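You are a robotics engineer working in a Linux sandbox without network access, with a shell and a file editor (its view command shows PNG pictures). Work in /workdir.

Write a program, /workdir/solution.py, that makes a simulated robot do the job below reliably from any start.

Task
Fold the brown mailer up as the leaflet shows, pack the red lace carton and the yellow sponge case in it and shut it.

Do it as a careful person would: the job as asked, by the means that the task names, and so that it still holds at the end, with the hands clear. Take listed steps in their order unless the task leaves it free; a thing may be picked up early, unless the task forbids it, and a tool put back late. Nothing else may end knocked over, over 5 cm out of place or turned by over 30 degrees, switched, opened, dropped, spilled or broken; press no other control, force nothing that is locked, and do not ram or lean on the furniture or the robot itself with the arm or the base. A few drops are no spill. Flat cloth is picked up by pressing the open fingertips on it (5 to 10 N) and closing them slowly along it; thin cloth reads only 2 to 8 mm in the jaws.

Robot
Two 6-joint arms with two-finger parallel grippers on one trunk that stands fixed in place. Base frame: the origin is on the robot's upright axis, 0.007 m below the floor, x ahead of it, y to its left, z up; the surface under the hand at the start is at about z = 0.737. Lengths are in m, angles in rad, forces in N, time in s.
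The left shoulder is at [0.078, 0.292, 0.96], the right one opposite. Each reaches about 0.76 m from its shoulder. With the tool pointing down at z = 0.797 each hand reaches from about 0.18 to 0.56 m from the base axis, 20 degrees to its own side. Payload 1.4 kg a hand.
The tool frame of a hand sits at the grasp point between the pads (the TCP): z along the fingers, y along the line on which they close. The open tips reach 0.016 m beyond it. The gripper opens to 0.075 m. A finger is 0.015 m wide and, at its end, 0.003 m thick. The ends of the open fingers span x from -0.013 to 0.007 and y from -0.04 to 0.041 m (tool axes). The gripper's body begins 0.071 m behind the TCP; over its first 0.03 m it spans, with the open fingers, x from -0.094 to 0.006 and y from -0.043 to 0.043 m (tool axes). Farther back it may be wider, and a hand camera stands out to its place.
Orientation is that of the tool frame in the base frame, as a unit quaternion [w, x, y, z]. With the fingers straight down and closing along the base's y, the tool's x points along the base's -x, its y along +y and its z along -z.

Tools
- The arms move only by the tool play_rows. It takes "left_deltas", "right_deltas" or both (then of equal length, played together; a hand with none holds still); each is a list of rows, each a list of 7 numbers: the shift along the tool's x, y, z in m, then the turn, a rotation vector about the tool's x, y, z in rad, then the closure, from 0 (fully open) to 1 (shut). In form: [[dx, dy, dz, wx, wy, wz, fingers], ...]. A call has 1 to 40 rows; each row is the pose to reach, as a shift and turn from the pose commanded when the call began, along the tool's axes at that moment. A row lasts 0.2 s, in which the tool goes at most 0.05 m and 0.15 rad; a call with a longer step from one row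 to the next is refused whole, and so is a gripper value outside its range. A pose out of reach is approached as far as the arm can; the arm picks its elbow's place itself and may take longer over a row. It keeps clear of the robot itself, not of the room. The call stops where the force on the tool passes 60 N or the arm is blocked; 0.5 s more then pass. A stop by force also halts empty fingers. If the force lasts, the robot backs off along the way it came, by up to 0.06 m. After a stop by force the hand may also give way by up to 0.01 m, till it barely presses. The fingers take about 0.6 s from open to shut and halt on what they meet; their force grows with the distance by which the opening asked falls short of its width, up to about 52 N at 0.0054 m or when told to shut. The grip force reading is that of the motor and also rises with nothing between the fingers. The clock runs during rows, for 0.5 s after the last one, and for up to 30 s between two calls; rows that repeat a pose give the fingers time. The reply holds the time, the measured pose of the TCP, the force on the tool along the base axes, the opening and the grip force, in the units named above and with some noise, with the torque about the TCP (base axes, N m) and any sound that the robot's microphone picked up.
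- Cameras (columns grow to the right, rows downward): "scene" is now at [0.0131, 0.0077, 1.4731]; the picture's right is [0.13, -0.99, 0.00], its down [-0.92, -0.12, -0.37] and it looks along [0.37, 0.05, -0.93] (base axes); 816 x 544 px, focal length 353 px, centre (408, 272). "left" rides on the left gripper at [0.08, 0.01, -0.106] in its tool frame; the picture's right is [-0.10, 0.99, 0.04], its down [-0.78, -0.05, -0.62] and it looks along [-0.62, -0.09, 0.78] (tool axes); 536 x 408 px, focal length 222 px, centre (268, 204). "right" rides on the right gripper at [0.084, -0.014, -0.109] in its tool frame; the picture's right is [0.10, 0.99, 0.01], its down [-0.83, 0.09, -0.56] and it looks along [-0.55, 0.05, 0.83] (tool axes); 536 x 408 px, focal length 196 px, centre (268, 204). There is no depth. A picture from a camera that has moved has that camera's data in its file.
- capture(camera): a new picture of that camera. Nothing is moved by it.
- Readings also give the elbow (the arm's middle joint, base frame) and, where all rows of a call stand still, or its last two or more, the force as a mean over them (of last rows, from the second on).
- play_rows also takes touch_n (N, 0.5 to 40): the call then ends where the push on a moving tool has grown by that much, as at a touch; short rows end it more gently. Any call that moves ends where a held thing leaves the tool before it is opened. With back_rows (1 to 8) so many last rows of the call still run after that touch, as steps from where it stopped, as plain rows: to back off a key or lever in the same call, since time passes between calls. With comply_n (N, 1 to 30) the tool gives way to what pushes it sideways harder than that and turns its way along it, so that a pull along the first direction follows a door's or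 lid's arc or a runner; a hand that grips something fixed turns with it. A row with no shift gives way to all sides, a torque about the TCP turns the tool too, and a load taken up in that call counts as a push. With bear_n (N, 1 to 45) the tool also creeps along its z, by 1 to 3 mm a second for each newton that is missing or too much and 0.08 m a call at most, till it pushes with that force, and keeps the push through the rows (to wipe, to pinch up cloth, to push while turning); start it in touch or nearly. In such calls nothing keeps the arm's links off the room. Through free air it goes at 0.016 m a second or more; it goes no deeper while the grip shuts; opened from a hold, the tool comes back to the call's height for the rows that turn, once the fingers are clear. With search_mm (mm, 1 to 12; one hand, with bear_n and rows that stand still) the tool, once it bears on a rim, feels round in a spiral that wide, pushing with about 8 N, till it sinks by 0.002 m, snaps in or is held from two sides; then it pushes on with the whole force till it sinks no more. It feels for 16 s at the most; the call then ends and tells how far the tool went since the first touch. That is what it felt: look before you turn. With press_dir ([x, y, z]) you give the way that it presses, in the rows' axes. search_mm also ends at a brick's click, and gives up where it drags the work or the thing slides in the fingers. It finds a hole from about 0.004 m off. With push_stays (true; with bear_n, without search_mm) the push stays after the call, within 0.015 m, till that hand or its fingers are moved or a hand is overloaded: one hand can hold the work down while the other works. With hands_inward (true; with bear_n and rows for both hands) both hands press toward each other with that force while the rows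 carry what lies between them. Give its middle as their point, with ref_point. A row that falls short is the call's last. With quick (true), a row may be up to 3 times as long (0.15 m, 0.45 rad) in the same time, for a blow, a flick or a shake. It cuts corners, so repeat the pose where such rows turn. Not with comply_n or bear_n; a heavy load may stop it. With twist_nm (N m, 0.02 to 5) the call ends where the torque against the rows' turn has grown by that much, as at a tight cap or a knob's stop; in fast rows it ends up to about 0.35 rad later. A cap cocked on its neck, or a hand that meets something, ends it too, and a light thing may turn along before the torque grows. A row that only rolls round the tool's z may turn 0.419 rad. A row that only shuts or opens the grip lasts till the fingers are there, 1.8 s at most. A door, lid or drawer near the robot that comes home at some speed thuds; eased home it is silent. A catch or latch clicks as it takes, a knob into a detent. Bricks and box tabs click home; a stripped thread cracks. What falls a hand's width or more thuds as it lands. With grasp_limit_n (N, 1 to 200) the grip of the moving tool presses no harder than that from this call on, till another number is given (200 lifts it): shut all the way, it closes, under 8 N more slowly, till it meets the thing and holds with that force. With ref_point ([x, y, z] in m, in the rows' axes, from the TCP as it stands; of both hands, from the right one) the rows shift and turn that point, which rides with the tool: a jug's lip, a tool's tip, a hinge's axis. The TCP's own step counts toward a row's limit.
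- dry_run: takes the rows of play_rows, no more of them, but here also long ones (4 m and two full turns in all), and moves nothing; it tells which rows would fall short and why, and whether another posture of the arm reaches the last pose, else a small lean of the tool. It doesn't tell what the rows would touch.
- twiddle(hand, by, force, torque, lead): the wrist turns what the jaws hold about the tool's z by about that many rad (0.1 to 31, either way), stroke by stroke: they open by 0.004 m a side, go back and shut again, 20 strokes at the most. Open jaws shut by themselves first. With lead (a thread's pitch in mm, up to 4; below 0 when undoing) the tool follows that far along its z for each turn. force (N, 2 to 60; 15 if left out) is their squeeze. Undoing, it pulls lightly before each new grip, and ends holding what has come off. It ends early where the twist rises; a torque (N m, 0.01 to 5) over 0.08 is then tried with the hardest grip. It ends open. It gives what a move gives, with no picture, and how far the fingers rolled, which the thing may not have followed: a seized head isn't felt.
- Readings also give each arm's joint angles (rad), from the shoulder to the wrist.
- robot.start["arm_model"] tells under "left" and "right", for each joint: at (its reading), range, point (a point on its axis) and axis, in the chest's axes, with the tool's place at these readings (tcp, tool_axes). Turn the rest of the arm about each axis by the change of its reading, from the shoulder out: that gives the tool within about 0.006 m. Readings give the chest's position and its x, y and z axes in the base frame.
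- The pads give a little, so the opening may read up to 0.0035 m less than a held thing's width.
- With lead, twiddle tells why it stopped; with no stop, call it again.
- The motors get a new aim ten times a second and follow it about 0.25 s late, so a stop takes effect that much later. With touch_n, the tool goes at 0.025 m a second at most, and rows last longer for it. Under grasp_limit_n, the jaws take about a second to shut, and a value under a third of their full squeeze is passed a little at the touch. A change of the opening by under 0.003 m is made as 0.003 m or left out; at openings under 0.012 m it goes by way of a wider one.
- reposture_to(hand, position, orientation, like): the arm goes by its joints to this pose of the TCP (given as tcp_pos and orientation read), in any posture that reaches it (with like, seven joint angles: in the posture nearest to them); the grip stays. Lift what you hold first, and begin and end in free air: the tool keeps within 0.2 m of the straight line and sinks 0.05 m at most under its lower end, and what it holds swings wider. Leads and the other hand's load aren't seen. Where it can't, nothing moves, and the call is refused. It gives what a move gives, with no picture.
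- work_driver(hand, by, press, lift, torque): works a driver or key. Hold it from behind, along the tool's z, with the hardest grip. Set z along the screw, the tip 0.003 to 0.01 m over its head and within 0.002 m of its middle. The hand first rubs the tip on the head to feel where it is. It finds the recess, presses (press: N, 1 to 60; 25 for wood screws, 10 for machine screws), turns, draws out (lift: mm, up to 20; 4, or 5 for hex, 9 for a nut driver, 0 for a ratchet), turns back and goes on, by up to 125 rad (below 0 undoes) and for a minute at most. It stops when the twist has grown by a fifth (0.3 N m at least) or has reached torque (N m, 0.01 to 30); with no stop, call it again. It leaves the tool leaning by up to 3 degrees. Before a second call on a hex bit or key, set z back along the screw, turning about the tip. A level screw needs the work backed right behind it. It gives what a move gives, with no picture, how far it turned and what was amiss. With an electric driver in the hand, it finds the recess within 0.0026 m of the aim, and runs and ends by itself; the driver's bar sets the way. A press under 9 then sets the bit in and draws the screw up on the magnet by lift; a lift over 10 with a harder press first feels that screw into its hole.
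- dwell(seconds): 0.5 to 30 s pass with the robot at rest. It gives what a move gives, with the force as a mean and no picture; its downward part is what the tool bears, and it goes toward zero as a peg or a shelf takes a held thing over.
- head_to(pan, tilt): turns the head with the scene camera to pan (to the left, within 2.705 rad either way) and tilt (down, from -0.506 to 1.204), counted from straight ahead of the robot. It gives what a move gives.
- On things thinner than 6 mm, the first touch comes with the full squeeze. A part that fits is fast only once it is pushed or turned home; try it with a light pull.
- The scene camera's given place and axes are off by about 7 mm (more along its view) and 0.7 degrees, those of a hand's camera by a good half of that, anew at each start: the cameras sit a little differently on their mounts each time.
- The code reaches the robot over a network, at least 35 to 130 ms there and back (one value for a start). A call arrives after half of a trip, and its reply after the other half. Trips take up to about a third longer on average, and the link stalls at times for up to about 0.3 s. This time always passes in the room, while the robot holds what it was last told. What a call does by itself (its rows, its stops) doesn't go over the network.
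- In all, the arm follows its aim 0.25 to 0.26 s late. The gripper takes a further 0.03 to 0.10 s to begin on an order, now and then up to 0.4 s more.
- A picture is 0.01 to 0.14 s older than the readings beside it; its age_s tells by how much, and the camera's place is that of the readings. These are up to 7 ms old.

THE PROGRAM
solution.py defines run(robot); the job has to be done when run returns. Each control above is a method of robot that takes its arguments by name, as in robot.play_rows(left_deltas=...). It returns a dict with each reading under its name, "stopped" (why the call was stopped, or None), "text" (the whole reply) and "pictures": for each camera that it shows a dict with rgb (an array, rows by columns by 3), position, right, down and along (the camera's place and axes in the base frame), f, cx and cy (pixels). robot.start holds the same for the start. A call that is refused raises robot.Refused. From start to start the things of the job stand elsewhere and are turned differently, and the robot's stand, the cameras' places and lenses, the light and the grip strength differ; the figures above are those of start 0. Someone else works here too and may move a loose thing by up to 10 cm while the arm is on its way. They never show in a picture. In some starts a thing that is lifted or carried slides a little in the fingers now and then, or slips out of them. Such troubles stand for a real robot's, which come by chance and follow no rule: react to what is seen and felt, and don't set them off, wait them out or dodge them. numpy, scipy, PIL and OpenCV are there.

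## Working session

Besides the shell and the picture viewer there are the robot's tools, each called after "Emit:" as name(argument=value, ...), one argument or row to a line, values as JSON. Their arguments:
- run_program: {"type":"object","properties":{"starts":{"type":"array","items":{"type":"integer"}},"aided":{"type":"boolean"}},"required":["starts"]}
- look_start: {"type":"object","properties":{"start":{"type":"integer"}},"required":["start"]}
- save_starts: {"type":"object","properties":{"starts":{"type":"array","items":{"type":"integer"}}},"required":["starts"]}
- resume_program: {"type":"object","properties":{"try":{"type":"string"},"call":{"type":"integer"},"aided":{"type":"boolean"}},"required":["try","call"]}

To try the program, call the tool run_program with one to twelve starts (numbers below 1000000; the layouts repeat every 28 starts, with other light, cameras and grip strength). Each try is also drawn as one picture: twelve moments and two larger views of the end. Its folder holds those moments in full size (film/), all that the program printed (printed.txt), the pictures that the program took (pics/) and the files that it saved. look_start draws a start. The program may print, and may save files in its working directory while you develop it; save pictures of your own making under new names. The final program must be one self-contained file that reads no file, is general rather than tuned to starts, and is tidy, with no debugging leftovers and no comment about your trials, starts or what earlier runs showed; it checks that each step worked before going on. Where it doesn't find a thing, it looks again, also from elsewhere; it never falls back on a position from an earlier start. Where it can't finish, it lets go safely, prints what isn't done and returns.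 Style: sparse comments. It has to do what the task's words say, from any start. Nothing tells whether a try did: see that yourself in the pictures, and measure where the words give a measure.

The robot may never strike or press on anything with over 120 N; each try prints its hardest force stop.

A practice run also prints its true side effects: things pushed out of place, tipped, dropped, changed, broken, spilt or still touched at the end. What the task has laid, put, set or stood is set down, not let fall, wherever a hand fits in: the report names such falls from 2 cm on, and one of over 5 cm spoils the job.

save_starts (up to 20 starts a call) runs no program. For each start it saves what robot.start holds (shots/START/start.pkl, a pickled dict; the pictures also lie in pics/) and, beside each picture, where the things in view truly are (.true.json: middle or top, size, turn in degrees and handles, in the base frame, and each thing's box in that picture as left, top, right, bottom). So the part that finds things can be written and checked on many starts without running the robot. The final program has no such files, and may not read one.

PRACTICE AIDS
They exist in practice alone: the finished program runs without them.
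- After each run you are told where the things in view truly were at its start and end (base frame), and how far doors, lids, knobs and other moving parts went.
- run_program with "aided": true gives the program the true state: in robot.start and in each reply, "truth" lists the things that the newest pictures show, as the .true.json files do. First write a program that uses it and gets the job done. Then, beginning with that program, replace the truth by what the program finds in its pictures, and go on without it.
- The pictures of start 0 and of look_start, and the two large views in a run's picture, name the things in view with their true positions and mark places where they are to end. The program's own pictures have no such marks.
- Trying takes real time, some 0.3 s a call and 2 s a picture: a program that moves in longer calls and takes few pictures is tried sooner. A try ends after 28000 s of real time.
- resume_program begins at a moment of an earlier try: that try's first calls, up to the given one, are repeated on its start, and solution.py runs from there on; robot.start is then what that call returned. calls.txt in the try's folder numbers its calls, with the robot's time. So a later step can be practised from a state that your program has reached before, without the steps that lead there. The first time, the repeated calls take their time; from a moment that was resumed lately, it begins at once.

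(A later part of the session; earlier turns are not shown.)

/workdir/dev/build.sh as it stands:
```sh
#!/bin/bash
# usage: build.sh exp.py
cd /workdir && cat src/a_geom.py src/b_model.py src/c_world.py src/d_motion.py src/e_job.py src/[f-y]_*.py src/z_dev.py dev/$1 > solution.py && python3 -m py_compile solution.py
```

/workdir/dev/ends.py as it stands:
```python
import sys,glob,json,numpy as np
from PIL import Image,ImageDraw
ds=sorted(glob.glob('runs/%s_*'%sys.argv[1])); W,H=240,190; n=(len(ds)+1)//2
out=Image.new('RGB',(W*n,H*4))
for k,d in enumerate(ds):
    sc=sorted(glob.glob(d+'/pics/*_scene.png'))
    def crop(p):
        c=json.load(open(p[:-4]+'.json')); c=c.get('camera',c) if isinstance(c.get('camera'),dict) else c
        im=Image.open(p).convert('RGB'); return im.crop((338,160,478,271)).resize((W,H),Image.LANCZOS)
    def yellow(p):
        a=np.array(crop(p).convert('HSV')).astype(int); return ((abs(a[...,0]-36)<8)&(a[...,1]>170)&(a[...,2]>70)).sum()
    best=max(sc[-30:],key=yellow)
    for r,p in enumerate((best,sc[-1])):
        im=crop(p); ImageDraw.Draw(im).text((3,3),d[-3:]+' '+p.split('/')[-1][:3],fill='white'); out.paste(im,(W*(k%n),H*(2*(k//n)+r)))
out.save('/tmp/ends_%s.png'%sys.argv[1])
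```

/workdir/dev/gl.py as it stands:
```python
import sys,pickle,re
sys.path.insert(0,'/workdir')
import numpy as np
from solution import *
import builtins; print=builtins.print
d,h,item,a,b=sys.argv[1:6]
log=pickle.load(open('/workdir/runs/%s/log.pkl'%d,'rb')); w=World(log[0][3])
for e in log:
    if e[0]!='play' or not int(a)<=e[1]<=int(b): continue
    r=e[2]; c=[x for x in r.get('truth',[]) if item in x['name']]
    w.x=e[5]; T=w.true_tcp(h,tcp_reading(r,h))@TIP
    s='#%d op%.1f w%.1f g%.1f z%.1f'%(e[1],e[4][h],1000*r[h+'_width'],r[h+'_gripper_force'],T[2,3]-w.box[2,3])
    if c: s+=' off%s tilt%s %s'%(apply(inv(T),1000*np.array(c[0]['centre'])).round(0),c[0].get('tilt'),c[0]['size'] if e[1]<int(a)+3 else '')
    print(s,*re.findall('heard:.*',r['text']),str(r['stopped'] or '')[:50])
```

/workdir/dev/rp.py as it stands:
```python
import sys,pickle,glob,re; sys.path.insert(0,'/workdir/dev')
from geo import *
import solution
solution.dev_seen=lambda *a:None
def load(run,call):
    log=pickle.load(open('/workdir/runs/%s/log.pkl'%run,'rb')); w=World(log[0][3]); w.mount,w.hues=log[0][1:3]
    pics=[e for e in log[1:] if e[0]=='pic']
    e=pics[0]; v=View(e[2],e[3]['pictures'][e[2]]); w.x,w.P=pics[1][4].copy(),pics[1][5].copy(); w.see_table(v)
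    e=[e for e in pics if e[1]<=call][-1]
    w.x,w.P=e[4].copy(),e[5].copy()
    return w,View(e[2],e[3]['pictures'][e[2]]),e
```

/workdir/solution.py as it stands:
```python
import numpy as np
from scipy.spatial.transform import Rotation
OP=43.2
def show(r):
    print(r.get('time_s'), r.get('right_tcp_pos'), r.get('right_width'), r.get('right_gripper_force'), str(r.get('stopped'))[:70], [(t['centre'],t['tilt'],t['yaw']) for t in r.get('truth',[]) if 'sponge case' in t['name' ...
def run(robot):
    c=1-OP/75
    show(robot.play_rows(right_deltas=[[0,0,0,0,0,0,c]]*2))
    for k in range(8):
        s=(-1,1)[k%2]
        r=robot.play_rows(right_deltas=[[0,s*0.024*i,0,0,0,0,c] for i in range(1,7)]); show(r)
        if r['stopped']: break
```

```bash
cd /workdir; cat src/f_fold.py src/h_close.py
```

```text
    def press(self, hand, xy, R, height=100, force=(0, 0, -25)):
        self.go(hand, [((*xy, height), R, 0), ((*xy, 12), R, 0)])
        self.go(hand, [((*xy, -4), R, 0), ((*xy, 0), R, 0, force)], 40)

    def pry(self, hand, push):
        """Lifts a flat back ear by the friction of one pad on its edge, until its crease takes a set."""
        R = lean(5) @ aim(0, 0, ear_slant(hand, self.world.box))
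        to_centre = MAX_OPENING / 2 * R[:, 1]

        def pad(radius, angle, z, force=(0, 0, 0)):
            return polar(radius, angle) + (105, 92, z) + to_centre, R, MAX_OPENING, force

        self.go(hand, [pad(70, 0, 90), pad(70, 0, 12)])
        self.go(hand, [pad(70, 0, -3), pad(70, 0, -3, (0, 0, -10))], 40)
        table = (self.tip(hand)[:3, 3] - to_centre)[2]
        self.go(hand, [pad(70, 0, table, (0, 0, -4)), pad(60, 0, table, (-push, 0, -6))], 50)
        self.go(hand, [pad(60, 0, table, (-push, 0, 2))], 6)
        self.go(hand, [pad(60, a, table, polar(-push, a)) for a in np.linspace(5, 52, 9)], 20, 8)
        self.go(hand, [pad(62, 40, table), pad(80, 35, 0), pad(80, 35, 30)], 60)

    def fold_back_ear(self, hand):
        ear, slant = hand + " back ear", ear_slant(hand, self.world.box)
        angle = self.measure(ear, self.world.folds[ear])
        p, R = self.straight(OTHER[hand], (30, 30, 0), aim(0, -20, 10))
        self.press(OTHER[hand], p[:2], R)
        for push in (9, 12, 15):
            if angle < 12:
                self.pry(hand, push)
                self.go(hand, [((205, 60, 60), aim(20 + min(slant, 0), 0, slant + 15), MAX_OPENING)])
                angle = self.measure(ear, 20, hand, 60)
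        if angle < 12:
            raise Failed(f"the {ear} does not come off the table")
        self.crease(hand, planar(105, 88, 0, 0), aim(min(slant, 0), 0, slant), (30, 25), 0, 25)
        self.leave(*HANDS)
        if self.measure(ear, 87) < 70:
            raise Failed(f"the {ear} does not stand")

    def pinch_back_ear(self, hand, wall, to_y):
        """Gives the hand's waypoint as a function of the back wall's angle and the mailer's tipping."""
        grip = inv(panel_pose("back", {"back": wall}))[:3, :3] @ aim(0, 0, to_y)

        def holding(angle, tipping=np.eye(4), opening=0, above=0):
            T = tipping @ panel_pose("back", {"back": angle}) @ pose((105, 102, 36), grip) @ pose((0, 0, -above))
            return T[:3, 3], T[:3, :3], opening

        p, R, _ = holding(wall, above=45)
        self.go(hand, [(p + (0, -15, 25), aim(0, 0, to_y + 8), 40), (p, R, 40), holding(wall, opening=40)], 120)
        self.go(hand, [holding(wall)], settle=2)
        self.check_grip(hand, "back ear")
        return holding

    def check_grip(self, hand, part):
        if self.arms.width(hand) < 0.9:
            raise Failed(f"the {hand} hand does not hold the {part}")

    def square_up(self):
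        """Carries the mailer by a standing ear to where both hands work best."""
        world = self.world
        self.park(*HANDS)
        self.survey()
        goal = world.free_place(self.view("scene"), np.array([385, 0, 0, -90]))
        print('goal', goal)  # DEV
        self.leave(*HANDS)
        for _ in range(3):
            start, wall = world.x[world.PLACE].copy(), world.folds["back"]
            way = (goal - start) * (1, 1, 0, 1)
            if (abs(way) < [8, 20, 1, 3]).all():
                return
            slant = max(ear_slant(self.lead, planar(*place)) for place in (start, goal))
            holding = self.pinch_back_ear(self.lead, wall, slant + 5 - wall / 5)
            shifts = [inv(world.box) @ planar(*start + share * way + (0, 0, 2, 0)) for share in np.linspace(0, 1, 6)]
            self.go(self.lead, [holding(wall, shift) for shift in shifts], 50, 2)
            world.x[world.PLACE] += way
            self.go(self.lead, [holding(wall), holding(wall, opening=40), holding(wall, opening=40, above=55)], 70)
            self.leave(self.lead)
            self.survey()

    def start_walls(self):
        """Tips the floor up from the held front wall, then lowers it from the back wall."""
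        def tipped(angle):
            return panel_pose("front", {"front": -angle})

        def slant_and_top(wall):
            to_y = np.interp(self.world.box[0, 3] - 0.7 * wall * (self.world.box[0, 3] > 370),
                             (315, 340, 385, 420), (-12, 0, 3, 12))
            return to_y, min(wall + 53 - max(to_y, 0), 88)

        hand, wall = self.near, self.measure("back", self.world.folds["back"], top=60)
        R = aim(90, -25)
        self.press(OTHER[hand], (70, -82), R)
        to_y, top = slant_and_top(wall)
        holding = self.pinch_back_ear(hand, wall, to_y)
        self.go(hand, [holding(wall, tipped(a)) for a in np.linspace(9, 54, 6)], 70, 25)
        self.check_grip(hand, "back ear")
        self.go(OTHER[hand], [((70, -82, 35), R, 0)])
        self.go(hand, [holding(top + (wall - top) * a / 54, tipped(a)) for a in np.linspace(45, 0, 6)], 70)
        self.press(OTHER[hand], (80, -40), R, 35)
        self.world.expect("front", 26, 6)
        for left in range(5, -1, -1):
            rest = 0.57 * (top - 14)
            self.go(hand, [holding((top + rest) / 2), holding(rest), holding(rest, opening=40),
                           holding(rest, opening=40, above=55)], 70)
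            wall = self.measure("back", rest, top=60)
            if wall > 45 or top > 84 or not left:
                break
            to_y, top = slant_and_top(wall)
            holding = self.raise_back(hand, wall, top, to_y)
        self.leave(*HANDS)
        if wall < 28:
            raise Failed("the back wall took no set")

    def crease(self, hand, hinge, grip, tilts, push, dwell):
        """Gets under a pried panel and bends it over."""
        def finger(point, angle, push=0):
            R = hinge[:3, :3] @ lean(np.interp(angle, (20, 70), tilts)) @ grip
            return apply(hinge, point), R, 0, hinge[:3, :3] @ polar(0, angle, -push * min(angle / 60, 1))

        angles = np.linspace(75, 148, 6)
        self.go(hand, [finger((78, 0, 60), 0), finger((75, 0, 5), 0)], 100)
        self.go(hand, [finger(polar(63, a) - (3, 0, 15), a, push * (a > 20)) for a in (18.5, 30, 45, 60, 75)], 40)
        self.go(hand, [finger(polar(48, a, 2), a, push) for a in angles], 40, dwell)
        self.go(hand, [finger(polar(48, a, 2), a) for a in angles[-2::-1]] + [finger((40, 0, 90), 50)], 100)

    def see_front(self):
        """Bending the front wall over leaves its ears standing forward."""
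        ears = [h + " front ear" for h in HANDS]
        guesses = [dict.fromkeys(ears, -25 * (a > 65)) | {"front": a} for a in (87, 75, *range(60, -1, -10))]
        return self.survey(guesses[0], guesses[1:])["front"]

    def fold_front(self):
        if self.failures and self.see_front() < 12:
            self.start_walls()
        self.square_up()
        hand = OTHER[self.near]
        self.go(hand, [((120, -110, 90), aim(90, -20, 0), 0), ((80, -130, 70), aim(90, -20, 0), 0)])
        self.press(OTHER[hand], (20, 28), aim(15, -10, 13), force=(0, -7, -33))
        self.crease(hand, planar(60, -66.5, 0, -90), aim(180, 0, -20), (5, 30), 5.5, 75)
        self.leave(hand)
        self.leave(OTHER[hand])
        if self.see_front() < 60:
            raise Failed("the front wall does not stand")

    def front_ears_out(self):
        """The angles of those that are not turned in. Seen from behind, they stand against the table."""
        self.survey()
        angles = {}
        for hand in HANDS:
            self.go(hand, [EAR_VIEW], settle=1)
            ear = hand + " front ear"
            guesses = [{ear: a, "front": wall} for a in (85, 30, 0, -25) for wall in (87, 75)]
            angles[hand] = self.world.likeliest(self.view(hand), guesses)[ear]
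            print('EARS', hand, angles[hand], np.array(self.world.dev) - self.world.dev[0])  # DEV
            self.leave(hand)
        return {hand: angle for hand, angle in angles.items() if angle < 55}

    def turn_front_ears(self):
        def holding(angle, opening=0, above=0):
            T = panel_pose("right front ear", {"front": 87, "right front ear": angle})
            T = T @ pose((140, -103 - above, 1.5), rot([np.pi / 2, 0, 0]) @ aim(-90, -8))
            return T[:3, 3], T[:3, :3], opening

        out = self.front_ears_out() if self.failures else dict.fromkeys(HANDS, -20)
        if not out:
            return
        start = {h: max(angle, 10) for h, angle in out.items()}
        self.go_both({h: [(holding(out[h], above=z)[0], holding(a)[1], MAX_OPENING) for z in (70, 0)]
                      for h, a in start.items()}, 120)
        self.go_both({h: [holding(a, 40), holding(a)] for h, a in start.items()}, 60, 2)
        for hand in out:
            self.check_grip(hand, "front ear")
            self.world.expect(hand + " front ear", 85, 6)
        for hand in out:
            self.go(hand, [holding(a) for a in np.linspace(start[hand], 149, 11)[1:]], 60, 20)
            self.go(hand, [holding(a) for a in (125, 100, 74)], 100)
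        self.go(list(out), [holding(90), holding(86, 40), holding(85, 40, 70)], 100)
        self.leave(*HANDS)
        if self.front_ears_out():
            raise Failed("the front ears did not stay turned in")

    def raise_back(self, hand, wall, top, to_y):
        holding = self.pinch_back_ear(hand, wall, to_y)
        self.go(hand, [holding(a) for a in np.linspace(wall, top, 6)[1:]], 70, 15)
        return holding

    def roll_side(self, hand, holding):
        """The other hand holds the mailer; it tilts it to let a finger under a flap that lies flat."""
        def fingers(point, tilt, opening=0, to_y=30):
            R = lean(tilt) @ aim(0, 0, to_y)
            return point + (0, 8, 0) - opening / 2 * R[:, 1], R, opening

        def rising(angle, out=0):
            return fingers(polar(130, angle) + (101 + out, 0, np.interp(angle, (15, 55), (-17, -11))),
                           35, 0, np.interp(angle, (15, 50), (10, 30)))

        def over(angle, outer=90, gap=0):
            """One finger lies on the inner wall; once that is level, the other closes on the outer wall."""
            tilt = np.interp(angle, (180, 210, 240, 270), (30, 25, 15, 0))
            point = polar(63, outer) + polar(6.8, (outer + angle) / 2) + polar(45, angle, 2 + gap) + (108.3, 0, 1.5)
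            span = (point - (110, 0, 0)) @ polar(1, outer + 90) / sind(outer + tilt) + gap
            return fingers(point, tilt, MAX_OPENING if angle < 170 else min(span, MAX_OPENING))

        holder, folds = OTHER[hand], self.world.folds
        outer, bend = min(folds[hand + " outer"], 90), folds[hand + " top"] + folds[hand + " inner"]
        if outer + bend < 30:
            self.gather_ears(hand)
            p, R, _ = rising(15, 28)
            self.go(holder, [holding(TILT)], 50)
            self.go(hand, [(p + (0, 0, 70), R, 0), (p, R, 0), rising(15)], 120)
            path, reached = [rising(a) for a in (25, 40, 55, 70)], 90
        else:
            p, R, opening = over(outer + bend, outer, 13)
            self.go(hand, [(p + (0, 0, 50), R, opening), (p, R, opening)], 120, grasp_limit_n=200)
            reached, share = max(outer + bend, 175), np.interp(bend, (30, 90), (0.6, 0.3))
            path = [over(outer + bend + a, min(outer + share * a, 90)) for a in np.linspace(0, reached - outer - bend, 7)]
        self.go(holder, [holding(np.eye(4)), (*holding(np.eye(4)), (0, 0, -12))], 50)
        self.go(hand, path, 60)
        self.go(hand, [over(a) for a in (90, 110, 135, 160, 180, 195, 210, 225) if a >= reached] + [over(240)], 40)
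        if not self.click_tabs(hand):
            raise Failed(f"the {hand} side's tabs did not click")
        self.arms.heard = ""
        for name in ("front ear", "back ear", "outer", "top", "inner"):
            self.world.expect(f"{hand} {name}", 90, 1)
        for name in ("front", "back"):
            self.world.expect(name, 89, 2)

    def gather_ears(self, hand):
        """Ears that stand out would jam the rising wall."""
        p, R = np.array([94, -1, 28]), aim(0, 0, 20)
        above = p + (0, -15, 65), R, MAX_OPENING
        self.go(hand, [above, (p, R, MAX_OPENING), (p, R, 6)], 120, 2)
        self.go(hand, [(p, R, 60), above], 120)

    def see_side(self, hand):
        names = [f"{hand} {name}" for name in ("outer", "top", "inner")]
        guesses = [dict(zip(names, (outer, bend, bend))) for bend in (0, 15, 30, 45, 60, 80) for outer in range(0, 91, 15)]
        self.survey(guesses[0], guesses[1:])

    def squeeze_side(self, hand):
        """Brings the inner wall up to the ears; the roll of the jaws lifts its tabs over the floor."""
        R = aim(0, 0, 30)
        for low in (20, 15, 12, 12):
            self.go(hand, [((97, 10, low), lean(-3) @ R, 26), ((104, 10, low + 3), R, 12)], 10)
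            self.go(hand, [((105, 10, low + 3), R, 0)], settle=2)
            if self.arms.width(hand) < 12:
                return self.arms.width(hand) > 5.5
        return False

    def click_tabs(self, hand):
        """The palm bears on the ridge while the jaws lightly keep the tabs over their slots."""
        def bearing(opening, push):
            return (105, 29, 26), aim(0, 0, 51), opening, (0, 0, -push), PALM

        def bear(opening, push, **options):
            try:
                self.go(hand, [bearing(opening, push)], 30, 3, **options)
            except Failed:
                return STOPPING_FORCE
            return self.arms.force(hand)[2]

        if not self.squeeze_side(hand):
            return False
        self.go(hand, [((105, 10, 25), aim(0, 0, 30), 13), ((105, 29, 32), aim(0, 0, 51), 13)], 40)
        push = 20
        for newtons in (29, 33, 37, 38, 38, 38):
            for _ in range(4):
                self.go(hand, [bearing(17, 0)], 30, 1)
                self.go(hand, [bearing(0, 0)], 30, 3, grasp_limit_n=12)
                if self.arms.reply[hand + "_gripper_force"] < 20:
                    break
            for opening in (0, 0, 0, 12.5):
                push += np.clip(0.6 * (newtons - bear(opening, push)), -10, 8)
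            if "click" in self.arms.heard:
                break
        for _ in range(2):
            push += np.clip(36 - bear(16, push, grasp_limit_n=200), -10, 12)
        self.go(hand, [((105, 29, 32), aim(0, 0, 51), 22), ((105, 8, 25), aim(0, 0, 30), 22)], 40)
        return "click" in self.arms.heard

    def first_side(self):
        holder = self.holder = self.holder or self.near
        if self.failures:
            self.measure("back", self.world.folds["back"], top=90)
        self.see_side(OTHER[holder])
        wall = self.measure("back", self.world.folds["back"], top=60)
        holding = self.raise_back(holder, wall, 88, np.interp(wall, (52, 88), (3, 45)))
        top = 88 + np.clip(87 - self.measure("back", 85), -8, 8)
        self.go(holder, [holding(top)], 50)
        try:
            self.roll_side(OTHER[holder], lambda tilt: holding(top, tilt))
        except Failed:
            # A back wall that springs down by itself throws the mailer over.
            if "click" not in self.arms.heard:
                self.let_go(OTHER[holder])
                self.leave(OTHER[holder])
                self.go(holder, [holding(a) for a in np.linspace(top, wall, 5)], 70)
            raise
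        self.go(holder, [holding(top), holding(top), holding(top, opening=40)], 50)
        self.leave(*HANDS)

    def second_side(self):
        hand, holder = self.holder, OTHER[self.holder]
        self.see_side(hand)
        p, R = (105, 8, 25), aim(0, 0, 30)
        self.go(holder, [((105, -5, 100), R, 36), (p, R, 36), (p, R, 0)], 120, 2)
        self.check_grip(holder, "side wall")
        self.roll_side(hand, lambda tilt: (apply(tilt, p), tilt[:3, :3] @ R, 0))
        self.go(holder, [(p, R, 0), (p, R, 0), (p, R, 24)], 50)
        self.leave(*HANDS)

    def pinch(self, hand, p, R, opening=36, approach=60):
        p = np.array(p, float)
        self.go(hand, [(p - approach * R[:, 2], R, opening), (p, R, opening)], 120)
        self.go(hand, [(p, R, 0)], settle=2)
        self.check_grip(hand, "card")

    def release(self, hand, opening=36, retreat=60):
        T = self.tip(hand)
        p, R = T[:3, 3], T[:3, :3]
        self.go(hand, [(p, R, self.arms.opening[hand]), (p, R, opening), (p, R, opening), (p - retreat * R[:, 2], R, opening)], 100)

    def crease_wing(self, hand, top):
        def finger(angle, radius=45, push=4, gap=1.5):
            R = rot([0, 0, -np.radians(min(angle, 90))]) @ aim(90, -40)
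            R = lean(np.interp(angle, (30, 90, 145), (0, 15, 20))) @ R
            normal = np.array([sind(angle), cosd(angle), 0])
            point = (97, 68, 150) + radius * np.array([cosd(angle), -sind(angle), 0]) + gap * normal
            return touching(point, normal, R), R, 0, -push * normal

        self.go(hand, [finger(0, 110, 0, 22), finger(0, 45, 0, 22)])
        self.go(hand, [finger(a) for a in np.linspace(10, 90, 6)], 50)
        self.go(hand, [finger(a) for a in np.linspace(100, top, 5)], 50, 25)
        self.go(hand, [finger(a, push=0) for a in (120, 95, 70)] + [finger(60, 90, 0, 30)], 80)

    def fold_wing(self, hand):
        wing = hand + " wing"
        self.survey()
        for top in (156, 166, 174):
            self.go(HANDS, [HIGH])
            self.pinch(OTHER[hand], (64, 69, 180), aim(90, -52), approach=75)
            self.crease_wing(hand, top)
            self.release(OTHER[hand], retreat=75)
            self.go(HANDS, [((200, -30, 170), aim(90, -45), 0)])
            if self.measure(wing, 88) > 83:
                return
        raise Failed(f"the {wing} springs back too far")

    def handier(self, p, R, *_):
        """The hand that reaches a waypoint with more to spare."""
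        return max(HANDS, key=lambda h: joint_margin(joints_for(h, self.world.box @ sided(h, pose(p, R)) @ inv(TIP))))

    def see_tuck(self, *angles):
        self.world.expect("back", BACK, 0.3)
        guesses = [{"tuck": tuck, "lid": self.world.folds["lid"] + off} for tuck in angles for off in (0, -5, 5)]
        folds = self.survey(guesses[0], guesses[1:])
        return folds["lid"], folds["tuck"]

    def bend_tuck(self):
        def holding(lid, tuck):
            T = panel_pose("tuck", {"back": BACK, "lid": lid, "tuck": tuck})
            T = T @ pose((60, 288, 1.5), rot([-np.pi / 2, 0, 0]) @ aim(90, -42))
            return T[:3, 3], T[:3, :3], 0

        hand, (lid, tuck) = self.handier(*holding(-29, 105)), self.see_tuck(0, 15, 30, 52)
        if tuck > 30:
            return
        self.go(hand, [((170, 0, 230), aim(90, -45), 36), ((130, 50, 230), aim(90, -45), 36)])
        self.pinch(OTHER[hand], *FRONT_RIM)
        self.pinch(hand, *holding(lid, tuck)[:2], approach=50)
        self.go(hand, [holding(-0.28 * a, a) for a in np.linspace(tuck + 15, 105, 7)], 60, 5)
        self.check_grip(hand, "tuck")
        self.go(hand, [holding(-10, 75), holding(10, 55)], 60)
        self.release(hand, retreat=50)
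        self.release(OTHER[hand], retreat=90)
        self.go_both({hand: [((170, -20, 240), aim(90, -45), 36), SIDE_VIEW], OTHER[hand]: [SIDE_VIEW]})
        if self.see_tuck(52, 30, 15, 0)[1] < 20:
            raise Failed("the tuck took no set")

    def see_lid(self, hand, lid, tuck):
        """The angles of the lowered lid and its tuck, as a hand's camera sees them from the side."""
        self.go(hand, [SIDE_VIEW])
        self.world.loosen(10, 2)
        others = [{"lid": a, "tuck": t} for a in range(90, 9, -10) for t in (95, 78, 62, 45)]
        folds = self.survey({"lid": lid, "tuck": tuck}, others, hand)
        return folds["lid"], folds["tuck"]

    def steady(self, hand):
        """Holds the box down by a side wall."""
        rim = (105, -15, 65), aim(0, -40, 10), 0
        self.go(hand, [shifted(rim, (50, 0, 55)), shifted(rim, (0, 0, 20))])
        self.go(hand, [rim, (*rim, (0, 0, -17))], 40)
        return [shifted(rim, (10, 0, 45)), SIDE_VIEW]

    def raise_lid(self, lid, tuck):
        """Lifts a lid that is half shut by the edge of its tuck."""
        def under(angle, gap=0):
            R = rot([np.radians(np.interp(angle, (0, 45), (25, 42))), 0, 0]) @ aim(90, -35)
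            edge = apply(panel_pose("tuck", {"back": BACK, "lid": angle, "tuck": tuck}), (-25, 316, 0))
            return edge + 18 * R[:, 2] + (5 + gap) * R[:, 1], R, 0

        hand = self.handier(*under(lid))
        away = self.steady(OTHER[hand])
        self.go(hand, [shifted(under(lid, 14), (0, -12, 60)), shifted(under(lid, 14), (0, -12, 15)), under(lid, 12)])
        self.go(hand, [under(a) for a in np.linspace(lid, -25, 9)], 60, 15)
        self.go(hand, [under(20, 10), shifted(under(25, 10), (190, 0, 20))], 100)
        self.go_both({hand: [SIDE_VIEW], OTHER[hand]: away})

    def tuck_in(self, lid, tuck):
        """Squeezes the tuck toward the lid, takes it down behind the front wall and lets it spring against that."""
        def closing(angle, push=0):
            R = rot([np.radians(np.interp(angle, (78, 87), (6, -6))), 0, 0]) @ aim(90, -32)
            point = apply(panel_pose("lid", {"back": BACK, "lid": angle}), (-60, 212, 0))
            return (point + MAX_OPENING / 2 * R[:, 1] - 4 * R[:, 0], R, MAX_OPENING,
                    (0, 0, -push), (0, -SIDE[hand] * MAX_OPENING / 2, 0))

        above = shifted(astride(lid, tuck, MAX_OPENING, ahead=8), (0, 0, 45))
        hand = self.handier(*astride(10, 117))
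        away = self.steady(OTHER[hand])
        self.go(hand, [shifted(above, (230, -30, 0)), shifted(above, (90, 0, 0))])
        self.world.expect("tuck", tuck, 1)
        lid = self.survey({"lid": lid}, camera=hand)["lid"]
        start, low = astride(lid, tuck, 16), max(lid, 10)
        self.go(hand, [shifted(start, (0, 0, 35)), shifted(start, (0, 0, 8))], 80)
        forward = [(lid, tuck, 16), (max(lid, 14), tuck + 8, 14), (max(lid + 8, 24), max(tuck + 14, 72), 12)]
        back = [(max(lid + 3, 19), 88, 8), (low, 100, 5), (low, 110), (low, 117)]
        self.go(hand, [astride(*stage) for stage in forward], 20)
        self.tuck = max(tuck, 62)
        self.go(hand, [(*astride(*stage), (0, 2.5, -2)) for stage in back], 15)
        if np.linalg.norm(self.tip(hand)[1:3, 3] - astride(*back[-1])[0][1:]) > 16:
            raise Failed("the finger slid off the tuck")
        self.go(hand, [(*astride(a, 118, radius=39), (0, 2, -3)) for a in np.linspace(low + 10, 77, 7)], 50)
        if self.arms.force(hand)[2] > 20:
            raise Failed("the lid is caught on a wall")
        self.go(hand, [closing(78, 4), closing(81, 6), closing(86, 9), closing(90, 9)], 25)
        self.robot.dwell(seconds=20)
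        self.go_both({hand: [shifted(closing(90), (0, 0, 40)), SIDE_VIEW], OTHER[hand]: away}, 80)

    def find_lid(self):
        self.go(HANDS, [SIDE_VIEW])
        self.world.expect("back", BACK, 0.3)
        self.world.expect("tuck", self.tuck, 1)
        lid = self.measure("lid", min(self.world.folds["lid"], 60), top=60)
        if lid > 22:
            lid, tuck = self.see_lid(self.near, lid, self.tuck)
            self.tuck = np.clip(tuck, 42, 72)
        return lid, self.tuck

    def looks_shut(self, hand):
        lids = [{"lid": a} for a in (90, 81, 75, 65)]
        return self.see_lid(hand, 88, 92)[0] > 74 and self.world.likeliest(self.view(hand), lids) is lids[0]

    def shut_lid(self):
        hand, R = self.near, aim(90, -35)
        lid, tuck = self.find_lid()
        if 28 < lid < 68:
            self.raise_lid(lid, tuck)
            self.world.expect("lid", 10, 6)
            lid, tuck = self.find_lid()
        if lid < 68:
            self.tuck_in(lid, tuck)
            self.survey({"lid": 88, "tuck": 92})
            if self.see_lid(hand, 84, 95)[0] < 72:
                raise Failed("the tuck came out again")
        self.go(hand, [((15, -45, 115), R, 0)])
        self.go(hand, [((15, -45, 66), R, 0), ((15, -45, 64), R, 0, (0, 0, -10))], 40, 20 + 100 * self.failures)
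        height = self.tip(hand)[2, 3]
        self.go(hand, [((15, -45, 115), R, 0), SIDE_VIEW], 100)
        self.survey({"lid": 90, "tuck": 90})
        if height > 69 or not self.looks_shut(hand):
            raise Failed("the lid does not stay shut")
```

```bash
cd /workdir; cp solution.py /tmp/throwaway_151.py; dev/build.sh x.py; ls runs/145_start311 runs/146_start311; grep -n "" runs/145_start311/printed.txt | tail -30 | cut -c1-200; cat dev/x_p.py; cat dev/x_res.py; cat dev/res.sh
```

```text
runs/145_start311:
calls.txt
film
film.png
log.pkl
log.txt
pics
printed.txt
seen_01.jpg
seen_02.jpg
seen_03.jpg
seen_04.jpg
seen_05.jpg
seen_06.jpg
seen_07.jpg
seen_08.jpg
seen_09.jpg
seen_10.jpg
seen_11.jpg
seen_12.jpg
seen_13.jpg
seen_14.jpg
seen_15.jpg
seen_16.jpg
seen_17.jpg
seen_18.jpg
seen_19.jpg
seen_20.jpg
seen_21.jpg
seen_22.jpg
seen_23.jpg
seen_24.jpg
seen_25.jpg
seen_26.jpg
seen_27.jpg
seen_28.jpg
seen_29.jpg
seen_30.jpg
seen_31.jpg
seen_32.jpg
seen_33.jpg
seen_34.jpg
seen_35.jpg
seen_36.jpg
seen_37.jpg
solution.py

runs/146_start311:
calls.txt
film
film.png
log.pkl
log.txt
printed.txt
solution.py
def body(j,first=0,last=11):
    for k,(name,f,*a) in list(enumerate(j.steps()))[first:last+1]:
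        print('==',k,name,'after call',DEV['call']); DEV['step']=k
        if (j.attempt(f,*a) if k<10 else not j.succeeds(f,*a)): print('GAVE UP'); return
    j.park(*HANDS); j.view('scene'); print('DONE')
def run(robot): dev_run(robot, None, body)
def body(j,first=0,last=99):
    for k,(name,f,*a) in list(enumerate(j.steps()))[first:last+1]:
        print('==',k,name,'after call',DEV['call']); DEV['step']=k
        if j.attempt(f,*a): print('GAVE UP'); return
    j.park(*HANDS); j.view('scene'); print('DONE')
def run(robot):
    import glob
    t=robot.start['time_s']
    for r,c in RES:
        e=[e for e in pickle.load(open('/workdir/runs/%s/log.pkl'%r,'rb')) if e[0]=='play' and e[1]<=c][-1]
        if np.allclose(e[2]['left_tcp_pos']+e[2]['right_tcp_pos'],robot.start['left_tcp_pos']+robot.start['right_tcp_pos'],atol=0.002): break
    else: raise SystemExit('no match')
    def b(j):
        for k,v in SET.get(r,{}).items(): setattr(j,k,v)
        body(j,*STEPS)
    dev_run(robot,(r,c),b)
#!/bin/bash
# res.sh "[(run,call),..]" "first,last" ["{run:{attr:val}}"]
cd /workdir; (cat dev/x_res.py; echo "RES=$1; STEPS=$2; SET=${3:-dict()}") > dev/x_tmp.py; dev/build.sh x_tmp.py
```

```bash
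cd /workdir; grep -n "==\|RETRY" runs/145_start311/log.txt | cut -c1-150 | tail -8; grep -n "==\|RETRY" runs/145_start312/log.txt | cut -c1-150 | tail -8; for h in left right; do python3 dev/gl.py 145_start311 $h 'lace carton' 260 340 | awk '$2!="op0.0"' | head -50 | cut -c1-170; done
```

```text
67:== 4 fold the other back ear after call 45
88:== 5 raise the back wall after call 62
116:== 6 raise the front wall after call 85
136:== 7 turn the front ears in after call 101
155:== 8 lock one side wall after call 116
190:== 9 lock the other side wall after call 147
216:== 10 pack the carton after call 171
420:RETRY pack the carton could not be put in
67:== 4 fold the other back ear after call 45
88:== 5 raise the back wall after call 62
128:== 6 raise the front wall after call 95
155:== 7 turn the front ears in after call 117
174:== 8 lock one side wall after call 132
209:== 9 lock the other side wall after call 163
235:== 10 pack the carton after call 187
265:== 11 pack the case after call 211
#260 op56.0 w55.8 g0.0 z6.9 off[-1. -3. -0.] tilt0 [0.11, 0.046, 0.018] 
#261 op45.1 w44.9 g0.0 z6.9 off[-1. -4. -0.] tilt0 [0.11, 0.046, 0.018] 
#262 op56.0 w55.9 g0.1 z6.9 off[-1. -4. -0.] tilt0 [0.11, 0.046, 0.018] 
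#263 op44.7 w44.9 g0.0 z6.9 off[-1. -4. -0.] tilt0  
#264 op56.0 w55.9 g0.0 z6.9 off[-1. -4. -0.] tilt0  
#265 op44.3 w43.9 g0.0 z6.9 off[-1. -4. -0.] tilt0  
#266 op56.0 w55.9 g0.1 z6.9 off[-1. -4. -0.] tilt0  
#267 op43.9 w43.9 g0.0 z6.9 off[-1. -4. -0.] tilt0  
#268 op56.0 w55.9 g0.1 z6.9 off[-1. -4. -0.] tilt0  
#269 op43.5 w43.9 g0.0 z6.9 off[-1. -4. -0.] tilt0  
#270 op56.0 w55.9 g0.0 z6.9 off[-1. -4. -0.] tilt0  
#271 op43.1 w42.9 g0.1 z6.9 off[-1. -5. -0.] tilt0  
#272 op56.0 w55.9 g0.0 z6.9 off[-1. -5. -0.] tilt0  
#273 op42.7 w42.9 g0.1 z6.9 off[-1. -5. -0.] tilt0  
#274 op75.0 w74.9 g0.0 z46.1 off[18. -4. 34.] tilt0  
#279 op75.0 w74.7 g0.1 z157.6 off[ 40.  -1. 145.] tilt0  
#280 op75.0 w74.7 g0.1 z86.8 off[38. -3. 70.] tilt0  
#282 op75.0 w74.7 g0.0 z28.0 off[11. -5. 18.] tilt0  
#283 op75.0 w74.7 g0.2 z7.8 off[ 1. -4. -1.] tilt0  
#284 op56.0 w55.7 g0.1 z7.8 off[ 1. -4. -0.] tilt0  
#285 op45.5 w45.7 g0.0 z7.7 off[ 1. -4. -0.] tilt0  
#286 op56.0 w55.7 g0.1 z7.6 off[ 1. -3. -1.] tilt0  
#287 op45.1 w44.7 g0.0 z7.5 off[ 1. -3. -1.] tilt0  
#288 op56.0 w55.7 g0.0 z7.5 off[ 1. -3. -1.] tilt0  
#289 op44.7 w44.7 g0.1 z7.5 off[ 1. -3. -1.] tilt0  
#290 op56.0 w55.7 g0.1 z7.5 off[ 1. -3. -1.] tilt0  
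#291 op44.3 w44.7 g0.1 z7.6 off[ 1. -3. -1.] tilt0  
#292 op56.0 w55.7 g0.0 z7.6 off[ 1. -3. -1.] tilt0  
#293 op43.9 w43.7 g0.1 z7.5 off[ 0. -5. -0.] tilt0  
#294 op56.0 w55.7 g0.1 z7.5 off[ 0. -5. -0.] tilt0  
#295 op43.5 w43.7 g0.1 z7.0 off[ 1. -4. -1.] tilt0  
#296 op56.0 w55.7 g0.1 z7.5 off[ 1. -5. -1.] tilt0  
#297 op43.1 w42.7 g0.1 z7.5 off[ 1. -5. -1.] tilt0  
#298 op56.0 w55.7 g0.0 z7.5 off[ 1. -5. -1.] tilt0  
#299 op42.7 w42.7 g0.0 z7.5 off[ 1. -5. -1.] tilt0  
#300 op75.0 w74.7 g0.1 z46.9 off[20. -4. 34.] tilt0  
#305 op75.0 w74.5 g0.0 z160.4 off[ 41.  -2. 147.] tilt0  
#306 op75.0 w74.5 g0.1 z87.6 off[39. -4. 70.] tilt0  
#308 op75.0 w74.5 g0.1 z29.2 off[11. -4. 19.] tilt0  
#309 op75.0 w74.5 g0.1 z7.1 off[ 1. -3. -1.] tilt0  
#310 op56.0 w55.5 g0.0 z7.0 off[ 1. -3. -1.] tilt0  
#311 op45.5 w45.5 g0.1 z7.0 off[ 1. -3. -1.] tilt0  
#312 op56.0 w55.5 g0.0 z7.0 off[ 1. -3. -1.] tilt0  
#313 op45.1 w45.5 g0.1 z7.0 off[ 1. -3. -1.] tilt0  
#314 op56.0 w55.5 g0.0 z7.0 off[ 1. -3. -1.] tilt0  
#315 op44.7 w44.5 g0.0 z7.0 off[ 1. -4. -1.] tilt0  
#316 op56.0 w55.5 g0.2 z7.0 off[ 1. -4. -1.] tilt0  
#317 op44.3 w44.5 g0.1 z7.0 off[ 1. -4. -1.] tilt0  
#318 op56.0 w55.5 g0.1 z6.9 off[ 1. -4. -1.] tilt0  
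#319 op43.9 w43.5 g0.0 z7.1 off[ 1. -4. -1.] tilt0  
```

```bash
cd /workdir; python3 dev/gl.py 145_start311 left 'lace carton' 176 200 | cut -c1-220; python3 dev/gl.py 145_start311 right 'lace carton' 176 184 | cut -c1-220; cat runs/146_start311/printed.txt | tail -20 | cut -c1-200; sed -n 216,232p runs/145_start311/log.txt | cut -c1-250
```

```text
#176 op75.0 w74.8 g0.1 z86.6 off[39. -3. 69.] tilt0 [0.11, 0.046, 0.018] 
#178 op75.0 w74.8 g0.1 z30.6 off[13. -3. 20.] tilt0 [0.11, 0.046, 0.018] 
#179 op75.0 w74.8 g0.2 z6.8 off[ 0. -3. -1.] tilt0  
#180 op56.0 w55.8 g0.1 z6.9 off[ 0. -3. -1.] tilt0  
#181 op45.5 w45.9 g0.0 z7.0 off[ 0. -5. -1.] tilt0  heard: crack 
#182 op56.0 w55.9 g0.1 z7.0 off[ 0. -5. -1.] tilt0  
#183 op45.1 w44.9 g0.1 z7.0 off[ 0. -5. -1.] tilt0  
#184 op56.0 w55.9 g0.1 z7.0 off[ 0. -5. -1.] tilt0  
#185 op44.7 w44.9 g0.2 z7.0 off[ 0. -5. -1.] tilt0  
#186 op56.0 w55.9 g0.0 z7.0 off[ 0. -5. -1.] tilt0  
#187 op44.3 w43.9 g0.1 z7.0 off[ 0. -5. -1.] tilt0  
#188 op56.0 w55.9 g0.0 z7.0 off[ 0. -5. -1.] tilt0  
#189 op43.9 w43.9 g0.0 z7.0 off[ 0. -5. -1.] tilt0  
#190 op56.0 w55.9 g0.1 z7.0 off[ 0. -5. -1.] tilt0  
#191 op43.5 w43.9 g0.0 z7.0 off[ 0. -5. -1.] tilt0  
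#192 op56.0 w55.9 g0.0 z7.0 off[ 0. -5. -1.] tilt0  
#193 op43.1 w42.9 g0.1 z7.0 off[ 0. -5. -1.] tilt0  
#194 op56.0 w55.9 g0.0 z7.0 off[ 0. -5. -1.] tilt0  
#195 op42.7 w42.9 g0.1 z7.0 off[ 0. -5. -1.] tilt0  
#196 op75.0 w74.9 g0.0 z47.7 off[20. -5. 35.] tilt0  
#197 op0.0 w0.0 g46.2 z108.1 off[ 63. 113.  87.] tilt0  
#198 op0.0 w0.0 g45.7 z229.6 off[-80. -23. 251.] tilt0  
#176 op0.0 w0.0 g46.1 z226.1 off[-79. 621. 247.] tilt0 [0.11, 0.046, 0.018] 
#178 op0.0 w0.0 g45.7 z226.1 off[-79. 621. 247.] tilt0 [0.11, 0.046, 0.018] 
#179 op0.0 w0.0 g45.6 z226.1 off[-79. 621. 247.] tilt0  
#180 op0.0 w0.0 g46.2 z226.1 off[-79. 621. 247.] tilt0  
#181 op0.0 w0.0 g46.0 z226.1 off[-77. 620. 246.] tilt0  heard: crack 
#182 op0.0 w0.0 g45.7 z226.1 off[-77. 620. 246.] tilt0  
#183 op0.0 w0.0 g46.2 z226.1 off[-77. 620. 246.] tilt0  
#184 op0.0 w0.0 g46.4 z226.1 off[-77. 620. 246.] tilt0  
== 10 pack the carton after call 171
#172 t405 | L [-362,-170,229] e[-3,3,1] F[0,1,0] w0 | R [280,-201,226] e[1,1,-2] F[0,2,0] w0 
  TRUE [0.392, -0.03, 0.731] -86.0 tilt 0 front=89 Lfe=90 Louter=90 Ltop=89 Linner=90 Rfe=90 Rbe=90 Router=90 Rtop=90 Rinner=89
  TRUE [0.392, -0.03, 0.731] -86.0 tilt 0 front=89 Lfe=90 Louter=90 Ltop=89 Linner=90 Rfe=90 Rbe=90 Router=90 Rtop=90 Rinner=89
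  seen 31 scene 363 of 390 [396.8 -30.3 731.6 -87.4] front=88 back=91 lid=-1 tuck=-2 Lfe=87 Lbe=86 Louter=90 Ltop=90 Linner=90 Rfe=90 Rbe=90 Rwing=-2 Router=89 Rtop=90 Rinner=90
item carton [-332.   -26.4] 55.819610595703125
#175 t407 | L [-331,-29,158] e[1,-3,-2] F[-1,-5,-1] w75 
#176 t410 | L [-332,-28,87] e[0,-2,-1] F[1,-2,0] w75 
  TRUE [0.392, -0.03, 0.731] -86.0 tilt 0 Lfe=90 Lbe=90 Louter=90 Ltop=89 Linner=90 Rfe=90 Rtop=90
#178 t412 | L [-331,-28,31] e[1,-1,1] F[0,-1,1] w75 
#179 t414 | L [-332,-29,7] e[0,-1,-1] F[1,-2,1] w75 
#180 t415 | L [-332,-29,7] e[0,-1,-1] F[0,0,1] w56 
#181 t417 | L [-331,-29,7] e[0,-1,-1] F[0,0,1] w46  heard: crack
#182 t418 | L [-331,-29,7] e[0,-1,-1] F[0,-1,0] w56 
#183 t420 | L [-331,-29,7] e[0,-1,-1] F[0,1,0] w45 
#184 t421 | L [-331,-29,7] e[0,-1,-1] F[0,-2,0] w56 
#185 t422 | L [-331,-29,7] e[0,-1,-1] F[0,0,0] w45 
```

```bash
cd /workdir; ls runs/144_start312/pics | tail -40; cat dev/items.py | head -50; cat runs/145_start312/printed.txt | tail -5 | cut -c1-200; ls runs/145_start312/pics | tail -10
```

```text
376_left.json
376_left.png
377_right.json
377_right.png
384_scene.json
384_scene.png
385_left.json
385_left.png
386_right.json
386_right.png
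388_scene.json
388_scene.png
389_left.json
389_left.png
390_right.json
390_right.png
392_scene.json
392_scene.png
393_left.json
393_left.png
394_right.json
394_right.png
401_scene.json
401_scene.png
402_left.json
402_left.png
403_right.json
403_right.png
405_scene.json
405_scene.png
406_left.json
406_left.png
407_right.json
407_right.png
409_scene.json
409_scene.png
410_left.json
410_left.png
411_right.json
411_right.png
from rp import *
from multiprocessing import Pool
def one(s):
    st=pickle.load(open('/workdir/shots/%s/start.pkl'%s,'rb')); w=World(st); v=View('scene',st['pictures']['scene'])
    fit,ch=w.search(v,240,72); w.learn_hues(v,ch); w.x[w.PLACE]+=ch
    out=[]
    for it in ITEMS:
        w.find_item(v,it,pose((400,0,732)),560); out.append([(float(a),b) for a,b,c in w.dev])
    return s,out
def two(d):
    run=d.split('/')[-1]; L=open(d+'/log.txt').read(); out=[]
    for k,it in ((10,'carton'),(11,'case')):
        m=re.search(r'== %d .*call (\d+)'%k,L)
        if m:
            w,v,e=load(run,int(m[1])+2); w.find_item(v,it,pose((400,0,w.box[2,3])),560); out.append([(float(a),b) for a,b,c in w.dev])
    return run,out
if __name__=='__main__':
    with Pool(8) as p:
        r=p.map(one,sorted(os.listdir('/workdir/shots'),key=int))
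        print(' '.join('%s:%s'%(s,o[0]) for s,o in r).replace(', ',','))
        print([s for s,o in r if len(o[1])>1])
        for s,o in p.map(two,sorted(glob.glob('/workdir/runs/07[67]*'))): print(s,o,end='; ')
265_scene.json
265_scene.png
268_right.json
268_right.png
286_scene.json
286_scene.png
287_scene.json
287_scene.png
289_scene.json
289_scene.png
```

```bash
cd /workdir; python3 dev/ends.py 144; cat src/z_dev.py
```

```text
import pickle, time, os
np.set_printoptions(precision=1, suppress=True, linewidth=200)
DEV = dict(n=0, log=[], verbose=True, call=0, out=None)
_print = print
def print(*a, **k):
    k['file'] = DEV['out']; k['flush'] = True
    _print(*a, **k)
class Counted:
    def __init__(s, r): s.r = r; s.start = r.start; s.Refused = r.Refused
    def __getattr__(s, n):
        def f(**k):
            out = getattr(s.r, n)(**k); DEV['call'] += 1
            return out
        return f
def dev_played(arms, rows):
    r = arms.reply
    DEV['log'].append(('play', DEV['call'], {k: v for k, v in r.items() if k != 'pictures'}, dict(arms.command), dict(arms.opening), arms.world.x.copy(), arms.world.P.copy()))
    extra = [l for l in r['text'].split('\n') if not l.startswith(('left_', 'right_', 'left joints', 'right joints', 'chest', 'head', 'time_s', 'stops so far'))]
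    B = inv(arms.world.box)
    s = '#%d t%.0f' % (DEV['call'], r['time_s'])
    for h in HANDS:
        p = (B @ arms.tip(h))[:3, 3]; e = p - (B @ arms.target(h))[:3, 3]
        if h in rows or np.linalg.norm(e - DEV.get('e' + h, e)) > 1.5:
            DEV['e' + h] = e
            s += ' | %s %s e%s F%s w%.0f' % (h[0].upper() if h in rows else h[0], p.round(0).astype(int).tolist(), e.round(0).astype(int).tolist(), (B[:3, :3] @ r[h + '_contact_force']).round(0).astype(int).tolist(), arms.width(h))
    f = dev_names(r.get('truth', [])); was = DEV.setdefault('f', {})
    ch = {k: f[k] for k in CREASES if k in f and abs(f[k] - was.get(k, 0)) > 0.9}; was.update(ch)
    for t in r.get('truth', []):
        if t['name'] == 'brown mailer':
            m = (t['centre'], t['yaw'], t['tilt'])
            if m != DEV.get('m'): s += ' BOX%s %s %s' % m
            DEV['m'] = m
    if DEV['verbose'] or extra: print(s.replace(', ', ','), dev_short(ch), *extra)
def dev_names(truth):
    return {t['name'].replace('brown mailer ', '').replace(' wall', '').replace('lid wing', 'wing').replace(' flap', ''): t['now'] for t in truth if 'now' in t}
def dev_draw(world, view, im=None, k=1):
    im = view.rgb.copy() if im is None else im
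    C = world.camera(view)[0]
    poses = world.box @ panel_poses(world.folds)
    pts = np.einsum('nij,nj->ni', poses[EDGE_PANEL, :3, :3], EDGE_POINT) + poses[EDGE_PANEL, :3, 3]
    vis = first_hit(poses, C[:3, 3], pts)[0] > np.linalg.norm(pts - C[:3, 3], axis=1) - 4
    uv = view.project(C, pts[vis])
    for u in uv[view.shows(uv)]: cv2.circle(im, tuple(np.round((u + .5) * k - .5).astype(int)), 0 if k == 1 else 1, (0, 255, 255), -1)
    return im
def dev_seen(world, view, uv, agree):
    DEV['n'] += 1
    im = dev_draw(world, view)
    for u, a in zip(uv, agree): cv2.circle(im, tuple(np.round(u).astype(int)), 1, (255, 0, 255) if a else (255, 0, 0), -1)
    cv2.imwrite('seen_%02d.jpg' % DEV['n'], im[..., ::-1])
    print('  seen', DEV['n'], view.camera, agree.sum(), 'of', len(uv), world.x[world.PLACE], dev_short({k: v for k, v in world.folds.items() if abs(v) > 1}))
def dev_short(f):
    return ' '.join('%s=%.0f' % (k.replace('left ', 'L').replace('right ', 'R').replace('front ear', 'fe').replace('back ear', 'be'), v) for k, v in f.items())
def dev_truth(r):
    if 'truth' not in r: return
    f = {}
    for t in r['truth']:
        n = t['name'].replace('brown mailer ', '').replace(' wall', '').replace('lid wing', 'wing').replace(' flap', '')
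        if 'now' in t: f[n] = t['now']
        if n == 'brown mailer': print('  TRUE', t['centre'], t['yaw'], 'tilt', t['tilt'], end=' ')
    print(dev_short({k: f[k] for k in CREASES if k in f and abs(f[k]) > 0.6})); DEV.setdefault('f', {}).update(f)
    return f
def dev_run(robot, resume, body):
    DEV['out'] = open('log.txt', 'w')
    robot = Counted(robot)
    if resume:
        run, call = resume; DEV['call'] = call
        log = pickle.load(open('/workdir/runs/%s/log.pkl' % run, 'rb'))
        if run.startswith('006'): log = log[:1] + [(e[0], e[1] - 1, *e[2:]) for e in log[1:]]
        robot.start = log[0][3]
    job = Job(robot)
    if resume:
        job.world.mount, job.world.hues = log[0][1:3]
        e = [e for e in log if e[0] == 'play' and e[1] <= call][-1]
        job.arms.command, job.arms.opening, job.arms.reply = dict(e[3]), dict(e[4]), e[2]
        if e[2]['stopped'] or run.startswith('048'): job.arms.command = {h: tcp_reading(e[2], h) for h in HANDS}
        for e in log[1:]:
            if e[1] <= call and e[0] == 'play': DEV.setdefault('f', {}).update(dev_names(e[2].get('truth', [])))
        e = [e for e in log[1:] if e[1] <= call][-1]
        job.world.x, job.world.P = e[-2].copy(), e[-1].copy()
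    DEV['log'].append(('head', job.world.mount, job.world.hues, robot.start))
    if resume: DEV['log'] += [e for e in log[1:] if e[1] <= call and e[0] == 'play']
    try:
        body(job)
    except Exception:
        import traceback; print(''.join(l for l in traceback.format_exc().splitlines(True) if not l.strip().startswith(('~', '^'))))
    pickle.dump(DEV['log'], open('log.pkl', 'wb'))
def dev_tr(j, cam='scene'):
    v = j.view(cam); return v
def dev_f(j, cam):
    j.view(cam)
    r = DEV['log'][-1][3]
    return {t['name'].replace('brown mailer ', '').replace(' wall', '').replace('lid wing', 'wing').replace(' flap', ''): t['now'] for t in r['truth'] if 'now' in t}
def dev_dry(robot, deltas):
    r = robot.dry_run(**deltas)
    if r['text'] not in DEV.setdefault('dry', set()): print('DRY', {k: v for k, v in r.items() if k != 'truth'})
    DEV['dry'].add(r['text'])
def dev_look(j, h):
    a = j.tip(h); j.look(h); b = j.tip(h)
    print('   tip moved', between(a, b)[:3], np.degrees(between(a, b)[3:]), 'play', j.world.x[j.world.PLAY][:3], np.degrees(j.world.x[j.world.PLAY][3:]))
def dev_sync(j):
    """believe the true folds, then look"""
    j.view('scene'); f = dict(DEV['f'])
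    for k in CREASES: j.world.expect(k, f.get(k, 0), 0.5)
    j.world.loosen(4, 1.5); j.look('scene')
```

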